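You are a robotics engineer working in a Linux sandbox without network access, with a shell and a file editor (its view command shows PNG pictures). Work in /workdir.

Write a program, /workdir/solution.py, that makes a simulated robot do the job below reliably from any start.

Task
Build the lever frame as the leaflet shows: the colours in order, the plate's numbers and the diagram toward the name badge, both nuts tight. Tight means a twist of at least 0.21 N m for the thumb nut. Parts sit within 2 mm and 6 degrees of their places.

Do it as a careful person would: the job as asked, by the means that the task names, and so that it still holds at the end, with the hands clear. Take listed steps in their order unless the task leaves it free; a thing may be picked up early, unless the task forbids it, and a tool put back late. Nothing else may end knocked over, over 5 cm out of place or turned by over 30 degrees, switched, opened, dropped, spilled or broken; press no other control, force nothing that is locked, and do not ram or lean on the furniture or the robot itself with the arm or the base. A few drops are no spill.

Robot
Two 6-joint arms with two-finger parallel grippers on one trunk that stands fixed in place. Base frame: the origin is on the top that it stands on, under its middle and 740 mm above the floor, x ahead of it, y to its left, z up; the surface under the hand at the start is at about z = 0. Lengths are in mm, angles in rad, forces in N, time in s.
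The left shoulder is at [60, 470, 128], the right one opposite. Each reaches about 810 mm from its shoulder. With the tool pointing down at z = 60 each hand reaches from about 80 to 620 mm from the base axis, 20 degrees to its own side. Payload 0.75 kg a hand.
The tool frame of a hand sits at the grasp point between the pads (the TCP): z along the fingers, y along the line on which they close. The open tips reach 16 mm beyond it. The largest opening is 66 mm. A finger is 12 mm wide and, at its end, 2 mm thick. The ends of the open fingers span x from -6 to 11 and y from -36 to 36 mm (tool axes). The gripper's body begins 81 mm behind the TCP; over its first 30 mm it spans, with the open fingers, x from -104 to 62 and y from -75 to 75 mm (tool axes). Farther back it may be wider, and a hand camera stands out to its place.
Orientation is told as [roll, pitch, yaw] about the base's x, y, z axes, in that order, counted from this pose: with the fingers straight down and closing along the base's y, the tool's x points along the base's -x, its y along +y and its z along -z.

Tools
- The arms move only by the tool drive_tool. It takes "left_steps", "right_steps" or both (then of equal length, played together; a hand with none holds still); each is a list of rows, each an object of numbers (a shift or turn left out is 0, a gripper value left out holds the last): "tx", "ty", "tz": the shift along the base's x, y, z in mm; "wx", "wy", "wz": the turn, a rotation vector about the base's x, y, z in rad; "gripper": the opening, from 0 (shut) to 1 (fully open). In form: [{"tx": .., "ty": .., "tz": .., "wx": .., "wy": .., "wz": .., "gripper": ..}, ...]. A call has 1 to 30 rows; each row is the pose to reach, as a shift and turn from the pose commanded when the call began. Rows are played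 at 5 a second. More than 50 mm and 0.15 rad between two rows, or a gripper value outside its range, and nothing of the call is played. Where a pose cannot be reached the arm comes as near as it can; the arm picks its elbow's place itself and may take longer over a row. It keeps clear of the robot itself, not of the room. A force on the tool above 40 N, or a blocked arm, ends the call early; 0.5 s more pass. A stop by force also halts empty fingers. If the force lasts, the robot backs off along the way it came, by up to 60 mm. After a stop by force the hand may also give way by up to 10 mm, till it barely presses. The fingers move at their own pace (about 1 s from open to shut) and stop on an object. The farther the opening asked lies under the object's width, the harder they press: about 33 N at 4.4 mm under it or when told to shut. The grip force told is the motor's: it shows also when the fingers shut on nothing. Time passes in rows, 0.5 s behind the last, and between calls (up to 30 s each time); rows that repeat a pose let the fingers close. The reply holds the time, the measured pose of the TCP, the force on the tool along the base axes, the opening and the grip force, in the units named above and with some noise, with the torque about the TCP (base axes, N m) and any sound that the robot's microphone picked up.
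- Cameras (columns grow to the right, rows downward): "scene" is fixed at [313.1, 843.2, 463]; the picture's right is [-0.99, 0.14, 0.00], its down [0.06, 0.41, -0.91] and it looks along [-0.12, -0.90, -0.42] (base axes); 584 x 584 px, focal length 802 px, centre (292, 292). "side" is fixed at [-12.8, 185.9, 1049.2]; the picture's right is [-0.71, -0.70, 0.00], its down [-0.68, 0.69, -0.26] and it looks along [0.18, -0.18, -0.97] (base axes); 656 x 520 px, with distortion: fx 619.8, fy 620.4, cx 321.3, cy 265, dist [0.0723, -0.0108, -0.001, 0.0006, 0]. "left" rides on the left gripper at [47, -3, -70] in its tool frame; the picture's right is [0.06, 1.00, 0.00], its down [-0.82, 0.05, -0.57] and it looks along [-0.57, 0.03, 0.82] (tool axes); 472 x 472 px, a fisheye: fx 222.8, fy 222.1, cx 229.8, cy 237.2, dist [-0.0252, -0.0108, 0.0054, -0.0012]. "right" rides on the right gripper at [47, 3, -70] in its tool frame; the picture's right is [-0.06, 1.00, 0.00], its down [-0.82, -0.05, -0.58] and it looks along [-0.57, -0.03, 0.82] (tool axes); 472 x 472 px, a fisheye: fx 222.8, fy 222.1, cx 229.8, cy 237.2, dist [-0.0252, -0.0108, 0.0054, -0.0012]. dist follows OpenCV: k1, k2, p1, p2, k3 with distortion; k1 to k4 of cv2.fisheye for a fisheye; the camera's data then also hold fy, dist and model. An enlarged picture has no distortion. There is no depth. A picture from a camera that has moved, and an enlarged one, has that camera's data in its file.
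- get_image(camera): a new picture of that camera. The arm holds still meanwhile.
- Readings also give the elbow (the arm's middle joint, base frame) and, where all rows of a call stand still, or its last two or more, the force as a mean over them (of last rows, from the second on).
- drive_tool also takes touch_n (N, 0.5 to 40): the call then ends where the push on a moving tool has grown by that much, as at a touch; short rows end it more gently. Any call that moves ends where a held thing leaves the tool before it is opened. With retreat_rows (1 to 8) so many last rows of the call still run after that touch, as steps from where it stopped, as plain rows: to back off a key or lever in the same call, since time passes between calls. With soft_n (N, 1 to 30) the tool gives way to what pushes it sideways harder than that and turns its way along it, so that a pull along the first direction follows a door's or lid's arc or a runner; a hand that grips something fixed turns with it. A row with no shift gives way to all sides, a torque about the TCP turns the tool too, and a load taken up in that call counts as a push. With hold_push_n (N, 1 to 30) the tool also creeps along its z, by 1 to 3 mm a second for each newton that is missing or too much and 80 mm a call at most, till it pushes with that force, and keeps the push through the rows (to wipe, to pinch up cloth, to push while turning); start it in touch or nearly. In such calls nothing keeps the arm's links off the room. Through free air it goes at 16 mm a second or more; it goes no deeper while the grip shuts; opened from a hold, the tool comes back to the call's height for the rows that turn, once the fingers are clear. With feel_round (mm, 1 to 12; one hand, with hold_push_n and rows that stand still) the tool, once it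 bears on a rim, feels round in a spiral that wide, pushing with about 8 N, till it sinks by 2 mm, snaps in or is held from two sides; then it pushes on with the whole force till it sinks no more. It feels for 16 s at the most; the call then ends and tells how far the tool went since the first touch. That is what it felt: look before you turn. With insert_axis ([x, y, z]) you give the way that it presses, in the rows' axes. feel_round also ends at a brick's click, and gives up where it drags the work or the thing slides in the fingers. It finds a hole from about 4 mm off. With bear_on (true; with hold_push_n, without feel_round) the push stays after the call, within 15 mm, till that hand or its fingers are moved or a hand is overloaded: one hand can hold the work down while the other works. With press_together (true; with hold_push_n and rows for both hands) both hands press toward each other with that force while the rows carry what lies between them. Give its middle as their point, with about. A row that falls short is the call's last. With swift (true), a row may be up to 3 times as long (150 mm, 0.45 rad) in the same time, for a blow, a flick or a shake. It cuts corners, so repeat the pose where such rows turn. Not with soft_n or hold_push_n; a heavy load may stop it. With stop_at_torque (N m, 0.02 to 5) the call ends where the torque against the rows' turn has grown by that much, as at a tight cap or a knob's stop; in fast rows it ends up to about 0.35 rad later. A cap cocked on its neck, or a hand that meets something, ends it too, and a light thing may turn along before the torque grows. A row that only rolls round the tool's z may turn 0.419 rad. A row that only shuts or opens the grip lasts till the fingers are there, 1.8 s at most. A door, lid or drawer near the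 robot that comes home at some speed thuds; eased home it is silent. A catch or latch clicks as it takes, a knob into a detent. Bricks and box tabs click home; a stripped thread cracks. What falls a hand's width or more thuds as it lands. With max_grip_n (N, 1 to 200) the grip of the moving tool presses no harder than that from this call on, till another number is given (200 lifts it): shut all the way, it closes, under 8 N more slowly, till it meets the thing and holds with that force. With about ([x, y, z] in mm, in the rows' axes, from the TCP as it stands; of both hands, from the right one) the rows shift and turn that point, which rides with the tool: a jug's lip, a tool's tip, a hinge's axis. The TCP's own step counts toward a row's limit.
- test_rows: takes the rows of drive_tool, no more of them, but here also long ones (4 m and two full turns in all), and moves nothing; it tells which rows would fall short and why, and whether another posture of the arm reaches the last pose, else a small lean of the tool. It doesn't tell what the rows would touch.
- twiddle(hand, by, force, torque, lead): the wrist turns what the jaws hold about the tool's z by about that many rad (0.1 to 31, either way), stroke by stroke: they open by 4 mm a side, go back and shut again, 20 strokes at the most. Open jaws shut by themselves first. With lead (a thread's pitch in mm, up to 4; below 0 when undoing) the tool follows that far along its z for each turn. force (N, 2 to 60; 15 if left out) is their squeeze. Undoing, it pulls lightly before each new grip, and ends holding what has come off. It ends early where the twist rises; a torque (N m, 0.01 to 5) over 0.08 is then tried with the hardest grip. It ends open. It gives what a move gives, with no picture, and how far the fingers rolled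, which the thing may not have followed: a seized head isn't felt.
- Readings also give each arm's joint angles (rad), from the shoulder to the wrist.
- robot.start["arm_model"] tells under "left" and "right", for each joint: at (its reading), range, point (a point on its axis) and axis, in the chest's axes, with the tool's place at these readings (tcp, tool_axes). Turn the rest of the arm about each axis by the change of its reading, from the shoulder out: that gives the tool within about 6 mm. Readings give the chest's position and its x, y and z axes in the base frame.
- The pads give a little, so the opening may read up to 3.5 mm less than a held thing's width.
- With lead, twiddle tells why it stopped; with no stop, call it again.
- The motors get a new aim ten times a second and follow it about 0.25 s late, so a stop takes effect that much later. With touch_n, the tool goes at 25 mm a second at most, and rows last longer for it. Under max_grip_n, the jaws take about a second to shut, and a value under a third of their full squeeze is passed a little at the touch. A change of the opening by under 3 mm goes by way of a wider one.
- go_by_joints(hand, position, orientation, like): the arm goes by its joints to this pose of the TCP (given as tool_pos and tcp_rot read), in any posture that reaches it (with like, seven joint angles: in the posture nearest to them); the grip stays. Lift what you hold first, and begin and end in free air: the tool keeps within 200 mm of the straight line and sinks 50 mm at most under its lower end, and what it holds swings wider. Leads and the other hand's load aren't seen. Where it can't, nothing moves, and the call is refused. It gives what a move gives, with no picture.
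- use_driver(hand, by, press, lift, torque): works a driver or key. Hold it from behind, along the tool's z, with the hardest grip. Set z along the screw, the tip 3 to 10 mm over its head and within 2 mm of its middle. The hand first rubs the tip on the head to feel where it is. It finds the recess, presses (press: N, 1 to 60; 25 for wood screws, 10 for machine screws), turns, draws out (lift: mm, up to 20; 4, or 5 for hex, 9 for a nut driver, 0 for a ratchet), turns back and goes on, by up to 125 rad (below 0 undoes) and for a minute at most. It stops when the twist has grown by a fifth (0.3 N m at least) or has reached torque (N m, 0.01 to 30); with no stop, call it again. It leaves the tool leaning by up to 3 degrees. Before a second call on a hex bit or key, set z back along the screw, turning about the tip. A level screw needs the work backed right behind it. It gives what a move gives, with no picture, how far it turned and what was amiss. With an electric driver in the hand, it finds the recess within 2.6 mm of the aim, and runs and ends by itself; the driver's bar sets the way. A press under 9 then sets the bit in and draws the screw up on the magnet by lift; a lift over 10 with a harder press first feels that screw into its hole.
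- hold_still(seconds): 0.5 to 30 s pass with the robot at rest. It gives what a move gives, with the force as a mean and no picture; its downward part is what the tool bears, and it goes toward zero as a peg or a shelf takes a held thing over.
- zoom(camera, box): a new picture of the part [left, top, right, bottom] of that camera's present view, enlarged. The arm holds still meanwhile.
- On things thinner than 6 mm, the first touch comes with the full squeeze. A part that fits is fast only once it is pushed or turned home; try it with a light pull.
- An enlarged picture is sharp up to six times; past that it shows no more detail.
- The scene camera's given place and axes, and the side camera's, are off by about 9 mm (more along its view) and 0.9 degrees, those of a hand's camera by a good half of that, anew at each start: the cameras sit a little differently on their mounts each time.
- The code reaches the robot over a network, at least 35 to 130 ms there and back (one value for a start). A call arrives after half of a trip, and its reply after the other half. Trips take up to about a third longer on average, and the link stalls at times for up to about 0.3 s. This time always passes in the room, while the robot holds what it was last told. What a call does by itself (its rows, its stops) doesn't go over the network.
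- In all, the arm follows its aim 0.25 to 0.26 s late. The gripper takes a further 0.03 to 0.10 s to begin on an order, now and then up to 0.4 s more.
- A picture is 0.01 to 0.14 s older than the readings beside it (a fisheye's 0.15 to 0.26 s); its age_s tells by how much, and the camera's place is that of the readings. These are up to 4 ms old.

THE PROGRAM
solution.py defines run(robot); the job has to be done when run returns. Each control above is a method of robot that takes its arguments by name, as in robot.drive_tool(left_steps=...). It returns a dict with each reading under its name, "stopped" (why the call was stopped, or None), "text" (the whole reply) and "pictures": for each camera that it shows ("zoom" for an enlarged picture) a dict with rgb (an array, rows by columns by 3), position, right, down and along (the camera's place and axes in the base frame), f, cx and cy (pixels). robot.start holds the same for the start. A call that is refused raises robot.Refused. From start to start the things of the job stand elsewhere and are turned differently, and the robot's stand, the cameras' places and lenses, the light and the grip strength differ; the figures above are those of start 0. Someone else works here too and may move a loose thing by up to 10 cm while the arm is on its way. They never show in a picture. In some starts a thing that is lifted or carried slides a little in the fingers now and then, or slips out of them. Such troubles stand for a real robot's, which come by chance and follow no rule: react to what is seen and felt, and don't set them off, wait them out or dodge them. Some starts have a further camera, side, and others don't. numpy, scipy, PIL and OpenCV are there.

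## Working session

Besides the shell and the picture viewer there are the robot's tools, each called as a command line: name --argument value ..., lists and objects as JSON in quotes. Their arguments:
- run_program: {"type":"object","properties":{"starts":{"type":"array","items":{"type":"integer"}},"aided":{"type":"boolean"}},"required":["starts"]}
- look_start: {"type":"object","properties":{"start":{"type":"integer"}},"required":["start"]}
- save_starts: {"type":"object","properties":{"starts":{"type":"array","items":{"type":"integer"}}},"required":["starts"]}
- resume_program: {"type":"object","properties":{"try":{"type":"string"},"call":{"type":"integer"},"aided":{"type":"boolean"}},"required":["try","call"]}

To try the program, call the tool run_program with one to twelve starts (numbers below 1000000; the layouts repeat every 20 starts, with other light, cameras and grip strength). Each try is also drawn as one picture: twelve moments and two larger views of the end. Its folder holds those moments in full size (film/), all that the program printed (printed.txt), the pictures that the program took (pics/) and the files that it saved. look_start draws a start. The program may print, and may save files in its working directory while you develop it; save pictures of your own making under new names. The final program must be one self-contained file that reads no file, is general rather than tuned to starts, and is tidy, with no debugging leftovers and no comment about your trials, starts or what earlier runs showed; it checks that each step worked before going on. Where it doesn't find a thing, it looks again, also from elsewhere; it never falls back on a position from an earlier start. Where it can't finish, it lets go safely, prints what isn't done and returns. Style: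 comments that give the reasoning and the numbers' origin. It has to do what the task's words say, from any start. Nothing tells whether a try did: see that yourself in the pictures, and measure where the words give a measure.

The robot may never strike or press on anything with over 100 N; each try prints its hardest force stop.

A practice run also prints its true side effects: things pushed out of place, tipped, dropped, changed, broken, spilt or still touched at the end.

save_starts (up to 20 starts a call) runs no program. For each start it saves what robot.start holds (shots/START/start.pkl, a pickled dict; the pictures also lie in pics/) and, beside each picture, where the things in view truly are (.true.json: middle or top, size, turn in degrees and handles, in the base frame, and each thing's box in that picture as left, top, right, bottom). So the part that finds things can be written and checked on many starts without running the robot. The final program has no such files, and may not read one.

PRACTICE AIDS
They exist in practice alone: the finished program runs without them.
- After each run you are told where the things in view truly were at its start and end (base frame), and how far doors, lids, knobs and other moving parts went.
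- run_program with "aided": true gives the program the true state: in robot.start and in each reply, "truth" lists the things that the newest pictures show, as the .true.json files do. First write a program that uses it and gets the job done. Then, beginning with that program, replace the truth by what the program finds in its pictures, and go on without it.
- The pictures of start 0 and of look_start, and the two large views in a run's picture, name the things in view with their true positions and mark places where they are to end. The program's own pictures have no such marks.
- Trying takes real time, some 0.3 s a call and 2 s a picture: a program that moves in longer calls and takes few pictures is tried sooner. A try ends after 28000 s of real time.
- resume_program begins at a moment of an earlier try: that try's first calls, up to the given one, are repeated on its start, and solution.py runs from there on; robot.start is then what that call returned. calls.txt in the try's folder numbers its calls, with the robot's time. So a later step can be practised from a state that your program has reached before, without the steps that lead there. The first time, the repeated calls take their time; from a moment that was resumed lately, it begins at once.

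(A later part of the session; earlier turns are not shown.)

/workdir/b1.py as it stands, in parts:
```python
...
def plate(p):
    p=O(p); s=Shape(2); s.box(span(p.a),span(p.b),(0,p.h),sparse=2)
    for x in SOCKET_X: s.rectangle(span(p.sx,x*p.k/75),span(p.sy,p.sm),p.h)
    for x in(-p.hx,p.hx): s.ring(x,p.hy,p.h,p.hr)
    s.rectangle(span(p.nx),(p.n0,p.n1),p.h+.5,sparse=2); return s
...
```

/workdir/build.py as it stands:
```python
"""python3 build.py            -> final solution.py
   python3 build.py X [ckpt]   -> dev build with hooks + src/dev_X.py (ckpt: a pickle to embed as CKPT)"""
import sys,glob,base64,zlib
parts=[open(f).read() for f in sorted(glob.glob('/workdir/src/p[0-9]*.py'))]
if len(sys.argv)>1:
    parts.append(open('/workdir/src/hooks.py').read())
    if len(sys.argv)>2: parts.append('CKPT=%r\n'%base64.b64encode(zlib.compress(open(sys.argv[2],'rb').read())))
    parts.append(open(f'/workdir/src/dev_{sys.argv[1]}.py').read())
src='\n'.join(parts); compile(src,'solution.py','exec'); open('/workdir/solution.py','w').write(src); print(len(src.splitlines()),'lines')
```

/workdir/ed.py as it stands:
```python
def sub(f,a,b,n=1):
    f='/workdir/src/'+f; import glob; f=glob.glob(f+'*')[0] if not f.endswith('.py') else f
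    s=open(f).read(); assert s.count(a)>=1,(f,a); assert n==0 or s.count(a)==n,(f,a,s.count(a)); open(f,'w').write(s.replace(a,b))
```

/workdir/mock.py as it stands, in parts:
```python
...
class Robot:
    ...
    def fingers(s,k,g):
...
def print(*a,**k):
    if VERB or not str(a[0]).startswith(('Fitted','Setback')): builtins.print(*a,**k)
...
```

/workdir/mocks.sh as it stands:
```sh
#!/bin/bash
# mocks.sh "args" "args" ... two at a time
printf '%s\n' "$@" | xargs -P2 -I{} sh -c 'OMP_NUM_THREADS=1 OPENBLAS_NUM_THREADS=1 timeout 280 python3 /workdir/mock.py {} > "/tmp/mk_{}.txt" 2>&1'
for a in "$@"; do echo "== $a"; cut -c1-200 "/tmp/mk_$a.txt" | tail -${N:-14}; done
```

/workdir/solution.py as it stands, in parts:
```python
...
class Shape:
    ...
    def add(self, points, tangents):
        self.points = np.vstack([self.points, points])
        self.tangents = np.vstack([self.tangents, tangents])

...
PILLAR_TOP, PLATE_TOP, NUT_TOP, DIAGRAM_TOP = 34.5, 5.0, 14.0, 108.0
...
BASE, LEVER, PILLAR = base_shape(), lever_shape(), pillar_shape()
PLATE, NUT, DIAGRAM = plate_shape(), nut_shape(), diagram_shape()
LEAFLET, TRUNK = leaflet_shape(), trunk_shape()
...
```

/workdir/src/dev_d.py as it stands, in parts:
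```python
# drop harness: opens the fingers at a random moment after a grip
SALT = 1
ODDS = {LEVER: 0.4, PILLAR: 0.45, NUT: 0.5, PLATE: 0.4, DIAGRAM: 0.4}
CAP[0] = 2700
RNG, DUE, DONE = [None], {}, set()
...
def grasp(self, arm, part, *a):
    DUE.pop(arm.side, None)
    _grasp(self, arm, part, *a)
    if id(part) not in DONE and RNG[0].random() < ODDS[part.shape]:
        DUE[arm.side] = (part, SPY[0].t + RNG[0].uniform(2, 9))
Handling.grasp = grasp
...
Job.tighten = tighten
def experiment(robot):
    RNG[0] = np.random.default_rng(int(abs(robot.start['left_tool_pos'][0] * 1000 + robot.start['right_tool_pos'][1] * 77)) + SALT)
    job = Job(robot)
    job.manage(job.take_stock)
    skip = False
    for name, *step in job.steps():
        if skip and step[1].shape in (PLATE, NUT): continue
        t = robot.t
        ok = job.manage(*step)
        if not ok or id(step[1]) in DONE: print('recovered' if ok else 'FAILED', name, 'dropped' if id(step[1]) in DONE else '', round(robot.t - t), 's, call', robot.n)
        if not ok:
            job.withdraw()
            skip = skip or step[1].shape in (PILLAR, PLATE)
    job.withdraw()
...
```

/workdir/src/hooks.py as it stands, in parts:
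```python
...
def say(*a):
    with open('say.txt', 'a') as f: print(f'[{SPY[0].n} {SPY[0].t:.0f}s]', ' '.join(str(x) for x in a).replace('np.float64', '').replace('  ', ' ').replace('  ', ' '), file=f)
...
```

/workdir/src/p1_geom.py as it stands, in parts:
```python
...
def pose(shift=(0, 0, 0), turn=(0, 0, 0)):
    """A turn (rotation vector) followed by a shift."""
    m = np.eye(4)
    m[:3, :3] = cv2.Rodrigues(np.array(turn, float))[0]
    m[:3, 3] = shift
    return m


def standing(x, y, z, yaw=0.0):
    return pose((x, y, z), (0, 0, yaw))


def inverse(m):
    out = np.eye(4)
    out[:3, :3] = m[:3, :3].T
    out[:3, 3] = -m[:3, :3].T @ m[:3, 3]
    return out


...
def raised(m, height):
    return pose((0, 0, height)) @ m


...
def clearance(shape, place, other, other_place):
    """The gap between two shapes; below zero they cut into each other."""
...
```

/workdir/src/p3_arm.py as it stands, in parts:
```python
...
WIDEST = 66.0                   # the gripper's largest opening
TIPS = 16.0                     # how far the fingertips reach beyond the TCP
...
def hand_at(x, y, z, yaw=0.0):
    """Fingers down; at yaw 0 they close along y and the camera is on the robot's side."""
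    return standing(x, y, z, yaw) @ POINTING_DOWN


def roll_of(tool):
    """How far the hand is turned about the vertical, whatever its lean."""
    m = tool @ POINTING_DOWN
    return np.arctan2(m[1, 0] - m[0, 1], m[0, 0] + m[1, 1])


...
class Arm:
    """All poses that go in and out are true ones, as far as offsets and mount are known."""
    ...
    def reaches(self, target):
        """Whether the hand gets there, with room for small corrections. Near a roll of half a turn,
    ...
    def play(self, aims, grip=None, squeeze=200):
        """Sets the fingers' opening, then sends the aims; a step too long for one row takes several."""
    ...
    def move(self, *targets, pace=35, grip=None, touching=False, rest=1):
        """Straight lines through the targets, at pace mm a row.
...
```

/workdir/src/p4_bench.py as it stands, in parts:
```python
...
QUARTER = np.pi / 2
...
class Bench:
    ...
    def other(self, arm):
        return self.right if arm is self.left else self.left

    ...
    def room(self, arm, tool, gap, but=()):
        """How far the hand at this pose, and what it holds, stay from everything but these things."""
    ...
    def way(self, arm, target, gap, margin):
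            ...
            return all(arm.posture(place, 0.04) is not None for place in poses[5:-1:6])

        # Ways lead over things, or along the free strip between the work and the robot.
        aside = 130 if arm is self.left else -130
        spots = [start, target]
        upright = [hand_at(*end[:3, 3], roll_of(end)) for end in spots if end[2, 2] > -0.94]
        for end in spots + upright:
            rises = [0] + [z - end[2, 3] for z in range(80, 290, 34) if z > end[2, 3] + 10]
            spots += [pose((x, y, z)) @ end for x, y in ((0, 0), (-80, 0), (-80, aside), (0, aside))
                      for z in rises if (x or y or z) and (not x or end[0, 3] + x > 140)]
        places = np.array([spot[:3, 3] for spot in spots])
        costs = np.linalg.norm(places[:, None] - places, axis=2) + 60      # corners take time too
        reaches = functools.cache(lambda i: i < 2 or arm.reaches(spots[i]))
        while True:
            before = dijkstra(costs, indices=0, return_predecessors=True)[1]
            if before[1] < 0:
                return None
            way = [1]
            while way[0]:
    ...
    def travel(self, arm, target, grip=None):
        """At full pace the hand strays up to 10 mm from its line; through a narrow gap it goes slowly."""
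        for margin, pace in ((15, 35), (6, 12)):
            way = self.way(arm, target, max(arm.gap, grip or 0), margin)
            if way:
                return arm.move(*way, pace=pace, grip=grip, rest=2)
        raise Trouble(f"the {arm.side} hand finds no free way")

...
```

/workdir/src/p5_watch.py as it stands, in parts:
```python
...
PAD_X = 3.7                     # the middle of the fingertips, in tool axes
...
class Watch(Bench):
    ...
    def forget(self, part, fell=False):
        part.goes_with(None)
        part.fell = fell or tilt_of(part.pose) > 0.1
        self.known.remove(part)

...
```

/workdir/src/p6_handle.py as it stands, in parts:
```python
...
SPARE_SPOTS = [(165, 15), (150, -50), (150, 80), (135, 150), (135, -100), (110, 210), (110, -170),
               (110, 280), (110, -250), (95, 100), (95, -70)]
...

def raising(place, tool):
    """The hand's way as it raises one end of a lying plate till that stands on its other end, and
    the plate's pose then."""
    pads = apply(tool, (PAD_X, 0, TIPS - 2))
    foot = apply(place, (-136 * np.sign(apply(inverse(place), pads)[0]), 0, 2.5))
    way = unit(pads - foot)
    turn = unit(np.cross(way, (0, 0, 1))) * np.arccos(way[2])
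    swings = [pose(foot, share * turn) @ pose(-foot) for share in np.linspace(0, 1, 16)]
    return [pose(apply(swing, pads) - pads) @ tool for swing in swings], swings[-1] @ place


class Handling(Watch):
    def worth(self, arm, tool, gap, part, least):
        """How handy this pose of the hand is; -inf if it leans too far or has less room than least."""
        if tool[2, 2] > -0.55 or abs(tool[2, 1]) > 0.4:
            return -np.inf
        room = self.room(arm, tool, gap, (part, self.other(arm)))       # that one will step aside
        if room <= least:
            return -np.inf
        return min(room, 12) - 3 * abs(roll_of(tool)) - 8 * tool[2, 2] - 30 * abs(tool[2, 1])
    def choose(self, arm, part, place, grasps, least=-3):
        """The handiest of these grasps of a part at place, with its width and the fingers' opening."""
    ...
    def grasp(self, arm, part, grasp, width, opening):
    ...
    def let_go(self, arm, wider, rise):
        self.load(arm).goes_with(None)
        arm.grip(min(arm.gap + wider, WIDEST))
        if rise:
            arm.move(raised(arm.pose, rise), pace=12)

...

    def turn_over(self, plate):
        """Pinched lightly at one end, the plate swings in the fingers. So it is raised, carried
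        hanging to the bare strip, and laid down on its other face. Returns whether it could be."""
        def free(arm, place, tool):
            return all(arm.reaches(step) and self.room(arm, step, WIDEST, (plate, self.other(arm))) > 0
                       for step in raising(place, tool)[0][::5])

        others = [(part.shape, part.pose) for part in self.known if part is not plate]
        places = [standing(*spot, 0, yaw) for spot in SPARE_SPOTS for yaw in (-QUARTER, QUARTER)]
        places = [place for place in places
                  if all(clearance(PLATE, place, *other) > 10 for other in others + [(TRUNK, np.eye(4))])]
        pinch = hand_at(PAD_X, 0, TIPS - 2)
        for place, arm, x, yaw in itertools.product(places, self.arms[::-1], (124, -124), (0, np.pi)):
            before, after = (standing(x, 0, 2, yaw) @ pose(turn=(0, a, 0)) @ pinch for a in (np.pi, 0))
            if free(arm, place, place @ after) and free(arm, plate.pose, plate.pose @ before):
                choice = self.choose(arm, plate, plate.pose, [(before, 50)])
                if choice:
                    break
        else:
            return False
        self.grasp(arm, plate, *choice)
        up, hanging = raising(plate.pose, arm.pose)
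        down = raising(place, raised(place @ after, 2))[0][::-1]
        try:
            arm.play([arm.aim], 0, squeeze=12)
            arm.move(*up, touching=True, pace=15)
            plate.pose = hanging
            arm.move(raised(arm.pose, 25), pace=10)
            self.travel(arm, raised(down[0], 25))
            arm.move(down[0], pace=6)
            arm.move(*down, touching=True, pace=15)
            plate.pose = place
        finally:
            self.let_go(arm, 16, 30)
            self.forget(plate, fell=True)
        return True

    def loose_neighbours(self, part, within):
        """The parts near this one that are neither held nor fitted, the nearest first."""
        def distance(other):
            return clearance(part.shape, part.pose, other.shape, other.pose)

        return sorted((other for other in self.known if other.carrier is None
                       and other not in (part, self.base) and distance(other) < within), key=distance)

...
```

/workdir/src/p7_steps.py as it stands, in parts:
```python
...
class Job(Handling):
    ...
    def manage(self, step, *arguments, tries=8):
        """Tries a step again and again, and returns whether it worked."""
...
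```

```bash
cd /workdir && python3 - <<'E'
import re
s=open('src/p6_handle.py').read()
a=s.index('def raising(place, tool):'); b=s.index('class Handling(Watch):')
s=s[:a]+s[b:]
a=s.index('    def turn_over(self, plate):'); b=s.index('    def loose_neighbours(self, part, within):')
s=s[:a]+'''    def turn_over(self, plate):
        """Pinched lightly at one end, the plate swings in the fingers. So it is lifted, carried
        hanging to the bare strip, and laid down on its other face. Returns whether it could be."""
        def held(end, yaw, swing):
            return standing(124 * end, 0, 2, yaw) @ pose(turn=(0, swing, 0)) @ hand_at(PAD_X, 0, TIPS - 2)

        def free(arm, tool):
            return arm.reaches(tool) and self.room(arm, tool, WIDEST, (plate, self.other(arm))) > 0

        others = [(part.shape, part.pose) for part in self.known if part is not plate] + [(TRUNK, np.eye(4))]
        places = [standing(*spot, 2, yaw) for spot in SPARE_SPOTS for yaw in (-QUARTER, QUARTER)]
        places = [place for place in places if all(clearance(PLATE, place, *other) > 10 for other in others)]
        for place, arm, end, yaw in itertools.product(places, self.arms[::-1], (1, -1), (0, np.pi)):
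            # The hand comes down in an arc round the plate's foot, 260 mm from the pads.
            arc = [place @ pose((260 * end * (np.sin(a) - 1), 0, 260 * np.cos(a))) @ held(end, yaw, 0)
                   for a in np.linspace(0, QUARTER, 16)]
            if all(free(arm, tool) for tool in [raised(arc[0], 25)] + arc[::5]):
                choice = self.choose(arm, plate, plate.pose, [(held(end, yaw, np.pi), 50)])
                if choice and free(arm, raised(plate.pose @ choice[0], 290)):
                    break
        else:
            return False
        self.grasp(arm, plate, *choice)
        try:
            arm.play([arm.aim], 0, squeeze=12)
            arm.move(hand_at(*raised(arm.pose, 290)[:3, 3], roll_of(arm.pose)), pace=12)
            plate.local = inverse(held(end, yaw, end * np.cos(yaw) * QUARTER))
            self.travel(arm, raised(arc[0], 25))
            arm.move(arc[0], pace=6)
            arm.move(*arc, touching=True, pace=15)
            plate.pose = place
        finally:
            self.let_go(arm, 16, 30)
            self.forget(plate, fell=True)
        return True

'''+s[b:]
open('src/p6_handle.py','w').write(s)
E
cat > ta.py <<'E'
from dev import *
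for end in(1,-1):
  for yaw in(0,np.pi):
    h=standing(124*end,0,2,yaw)@pose(turn=(0,end*np.cos(yaw)*QUARTER,0))@hand_at(PAD_X,0,TIPS-2); print(inverse(h)[:3,3])
E
python3 ta.py; FROM=8 N=9 ./mocks.sh "3 1 0.1 0 plate" "5 3 0.1 0 plate"
```

```text
[  1.7   0.  138. ]
[  5.7   0.  138. ]
[  5.7   0.  138. ]
[  1.7  -0.  138. ]
== 3 1 0.1 0 plate
[50] ** dropped slotted plate [ 120.7 -126.2    5.   115.7 -137.9   -0. ]
[51 60] TROUBLE the right hand's load has turned or slipped  play184 < move211 < travel123 < set_plate160
The lever frame is built.
start 3 seed 1 sim 561 cpu 23 {'hold': 6, 'pic': 102, 'drive': 250, 'test': 7} 
 bumps {}
 ends [array([290.3, 309.2, 224.2]), array([ 290. , -309. ,  225.7])] OFF: []
== 5 3 0.1 0 plate
[80 101] TROUBLE the right hand's load has turned or slipped  play184 < move211 < set_plate162
[128] ** dropped slotted plate [144.  -24.6   5.  137.  116.8   0. ]
[129 201] TROUBLE the right hand's load has turned or slipped  play184 < move211 < travel123 < set_plate160
[177] ** dropped slotted plate [ 189.9    4.     5.   126.2 -128.4   -0. ]
[178 292] TROUBLE the right hand's load has turned or slipped  play184 < move211 < travel123 < set_plate160
The lever frame is built.
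start 5 seed 3 sim 769 cpu 33 {'hold': 12, 'pic': 136, 'drive': 316, 'test': 8} 
 bumps {}
 ends [array([289.4, 309.7, 224.1]), array([ 290.6, -309.6,  225.7])] OFF: []
```

```bash
cd /workdir && python3 - <<'E'
from ed import sub
sub('p4','''            spots += [pose((x, y, z)) @ end for x, y in ((0, 0), (-80, 0), (-80, aside), (0, aside))
                      for z in rises if (x or y or z) and (not x or end[0, 3] + x > 140)]
''','''            shifts = itertools.product((0, max(-80, 150 - end[0, 3])), (0, aside), rises)
            spots += [pose(shift) @ end for shift in shifts if any(shift)]
''')
s=open('src/dev_d.py').read()
s=s.replace("RNG[0].uniform(2, 9)","RNG[0].uniform(0.5, 7)").replace("SALT = 1","SALT = 2")
s=s.replace("ODDS = {LEVER: 0.4, PILLAR: 0.45, NUT: 0.5, PLATE: 0.4, DIAGRAM: 0.4}","ODDS = {LEVER: 0.35, PILLAR: 0.3, NUT: 0.5, PLATE: 0.9, DIAGRAM: 0.7}").replace("CAP[0] = 2700","CAP[0] = 3000")
open('src/dev_d.py','w').write(s)
E
./mocks.sh "7 4 0.02 0.003" "9 5 0.02 0.003" "11 6 0.02 0.003" "13 7 0.02 0.003"
```

```text
== 7 4 0.02 0.003
[105] ** dropped black signal lever [ 241.8  320.1    8.9 -106.3   35.1  106.3]
[106 137] TROUBLE the left hand's load has turned or slipped  play184 < move211 < travel123 < dip_in30 < set_lever56
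[191] ** dropped black signal lever [229.  -10.2  21.8 -72.  -64.9  64.9]
[192 291] TROUBLE the left hand's load has turned or slipped  play184 < move211 < travel123 < dip_in30 < set_lever56
[212] ** moved white signal lever [263.9 224.    6.    0.    0.  -89.3]
[253] ** dropped black signal lever [169.5   7.   21.8 -86.7 -28.3  28.3]
[254 403] TROUBLE the left hand's load has turned or slipped  play184 < move211 < travel123 < dip_in30 < set_lever56
[346 559] TROUBLE the white lever is not where it was  miss310 < grasp105 < take93 < fetch250 < set_lever54
[664] ** dropped track diagram [199.1 -24.2   0.    0.    0.  -89.5]
[665 1036] TROUBLE the right hand's load has turned or slipped  play184 < move211 < travel123 < dip_in30 < set_diagram64
The lever frame is built.
start 7 seed 4 sim 1112 cpu 105 {'hold': 14, 'pic': 214, 'drive': 471, 'test': 13} 
 bumps {}
 ends [array([290.3, 310.5, 223.9]), array([ 289.7, -311.1,  225.4])] OFF: []
== 9 5 0.02 0.003
[233 365] TROUBLE the left hand's load has turned or slipped  play184 < move211 < travel123 < dip_in30 < set_lever56
[325 512] TROUBLE the white lever is not where it was  miss310 < grasp105 < take93 < fetch250 < set_lever54
[414] ** dropped slotted plate [ 166.2 -118.1    5.   142.4 -110.1   -0. ]
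[415 652] TROUBLE the right hand's load has turned or slipped  play184 < move211 < travel123 < set_plate160
[441] ** dropped slotted plate [  90.8 -218.8    5.   134.5  119.6    0. ]
[444 705] TROUBLE the right hand's load has turned or slipped  play184 < move211 < travel123 < turn_over208 < fetch250 < set_plate156
[470] ** dropped slotted plate [  46.4 -336.8    0.     0.     0.   -83.8]
[473 750] TROUBLE the right hand's load has turned or slipped  play184 < move211 < travel123 < turn_over208 < fetch250 < set_plate156
[517 823] TROUBLE not found: plate  find292 < recover283
[561 896] TROUBLE not found: plate  find292 < recover283
Not done: the plate, the left nut, the right nut, the diagram
start 9 seed 5 sim 899 cpu 67 {'hold': 20, 'pic': 209, 'drive': 328, 'test': 7} 
 bumps {('left', 'hand', 'white signal lever'): (159, np.float64(-13.6)), ('left', 'hand', 'lever frame base'): (187, np.float64(-2.7)), ('left', 'black signal lever', 'white signal lever'): (232, np.
 ends [array([290.4, 309.4, 224. ]), array([ 289.9, -309.2,  225.5])] OFF: ['slotted plate', 'track diagram', 'thumb nut', 'thumb nut']
== 11 6 0.02 0.003
[429] ** dropped slotted plate [ 124.5  -21.     5.   129.6 -125.    -0. ]
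[430 700] TROUBLE the right hand's load has turned or slipped  play184 < move211 < take96 < fetch250 < set_plate156
[518] ** dropped thumb nut [ 224.8 -262.5   14.5 -116.2   20.9  116.2]
[519 849] TROUBLE the right hand's load has turned or slipped  play184 < move211 < travel123 < set_down166 < fetch247 < put_on_stud112 < set_nut182
[594] ** dropped thumb nut [ 109.   -23.    14.   137.9 -115.7   -0. ]
[595 990] TROUBLE the left hand's load has turned or slipped  play184 < move211 < travel123 < put_on_stud113 < set_nut182
[842] ** dropped track diagram [232.   59.3   0.    0.    0.  -89.7]
[843 1396] TROUBLE the right hand's load has turned or slipped  play184 < move211 < travel123 < dip_in30 < set_diagram64
[869] ** dropped track diagram [375.9  36.9   0.    0.    0.  -85.5]
[870 1446] TROUBLE the right hand's load has turned or slipped  play184 < move211 < travel123 < dip_in30 < set_diagram64
The lever frame is built.
start 11 seed 6 sim 1515 cpu 139 {'hold': 22, 'pic': 278, 'drive': 597, 'test': 17} 
 bumps {('right', 'hand', 'black signal lever'): (865, np.float64(-2.7))}
 ends [array([289.3, 309.9, 224. ]), array([ 290.9, -310. ,  225.4])] OFF: []
== 13 7 0.02 0.003
[106] ** dropped black signal lever [160.5 310.9   8.9  -3.7  89.9   3.7]
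[107 138] TROUBLE the left hand's load has turned or slipped  play184 < move211 < travel123 < dip_in30 < set_lever56
[332] ** dropped slotted plate [ 174.9   -8.2    5.   138.3 -115.3   -0. ]
[333 498] TROUBLE the right hand's load has turned or slipped  play184 < move211 < travel123 < set_plate160
The lever frame is built.
start 13 seed 7 sim 988 cpu 72 {'hold': 8, 'pic': 190, 'drive': 424, 'test': 15} 
 bumps {}
 ends [array([291.6, 310. , 225.5]), array([ 290.7, -310.3,  225.4])] OFF: []
```

```bash
cd /workdir && python3 - <<'E'
s=open('src/dev_d.py').read()
s=s.replace("def experiment(robot):",'''FORCE = [False]
_posture = Arm.posture
def posture(self, target, margin):
    return None if margin == 0.06 and FORCE[0] else _posture(self, target, margin)
Arm.posture = posture
def fake_flip(job, plate):
    DONE.add(id(plate)); plate.pose = plate.pose @ pose((0, 0, PLATE_TOP), (np.pi, 0, 0))
    say('FLIP', job.turn_over(plate))
def experiment(robot):''')
s=s.replace("        t = robot.t\n","""        t = robot.t
        FORCE[0] = step[1] is job.levers[-1] and RNG[0].random() < 0.3
        if FORCE[0]: say('FORCED right arm')
        if step[1] is job.plate and RNG[0].random() < 0.35: job.manage(functools.partial(fake_flip, job, job.plate), tries=1)
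""")
open('src/dev_d.py','w').write(s)
E
cp -r src src_old7; python3 build.py d
```

```text
2318 lines
```

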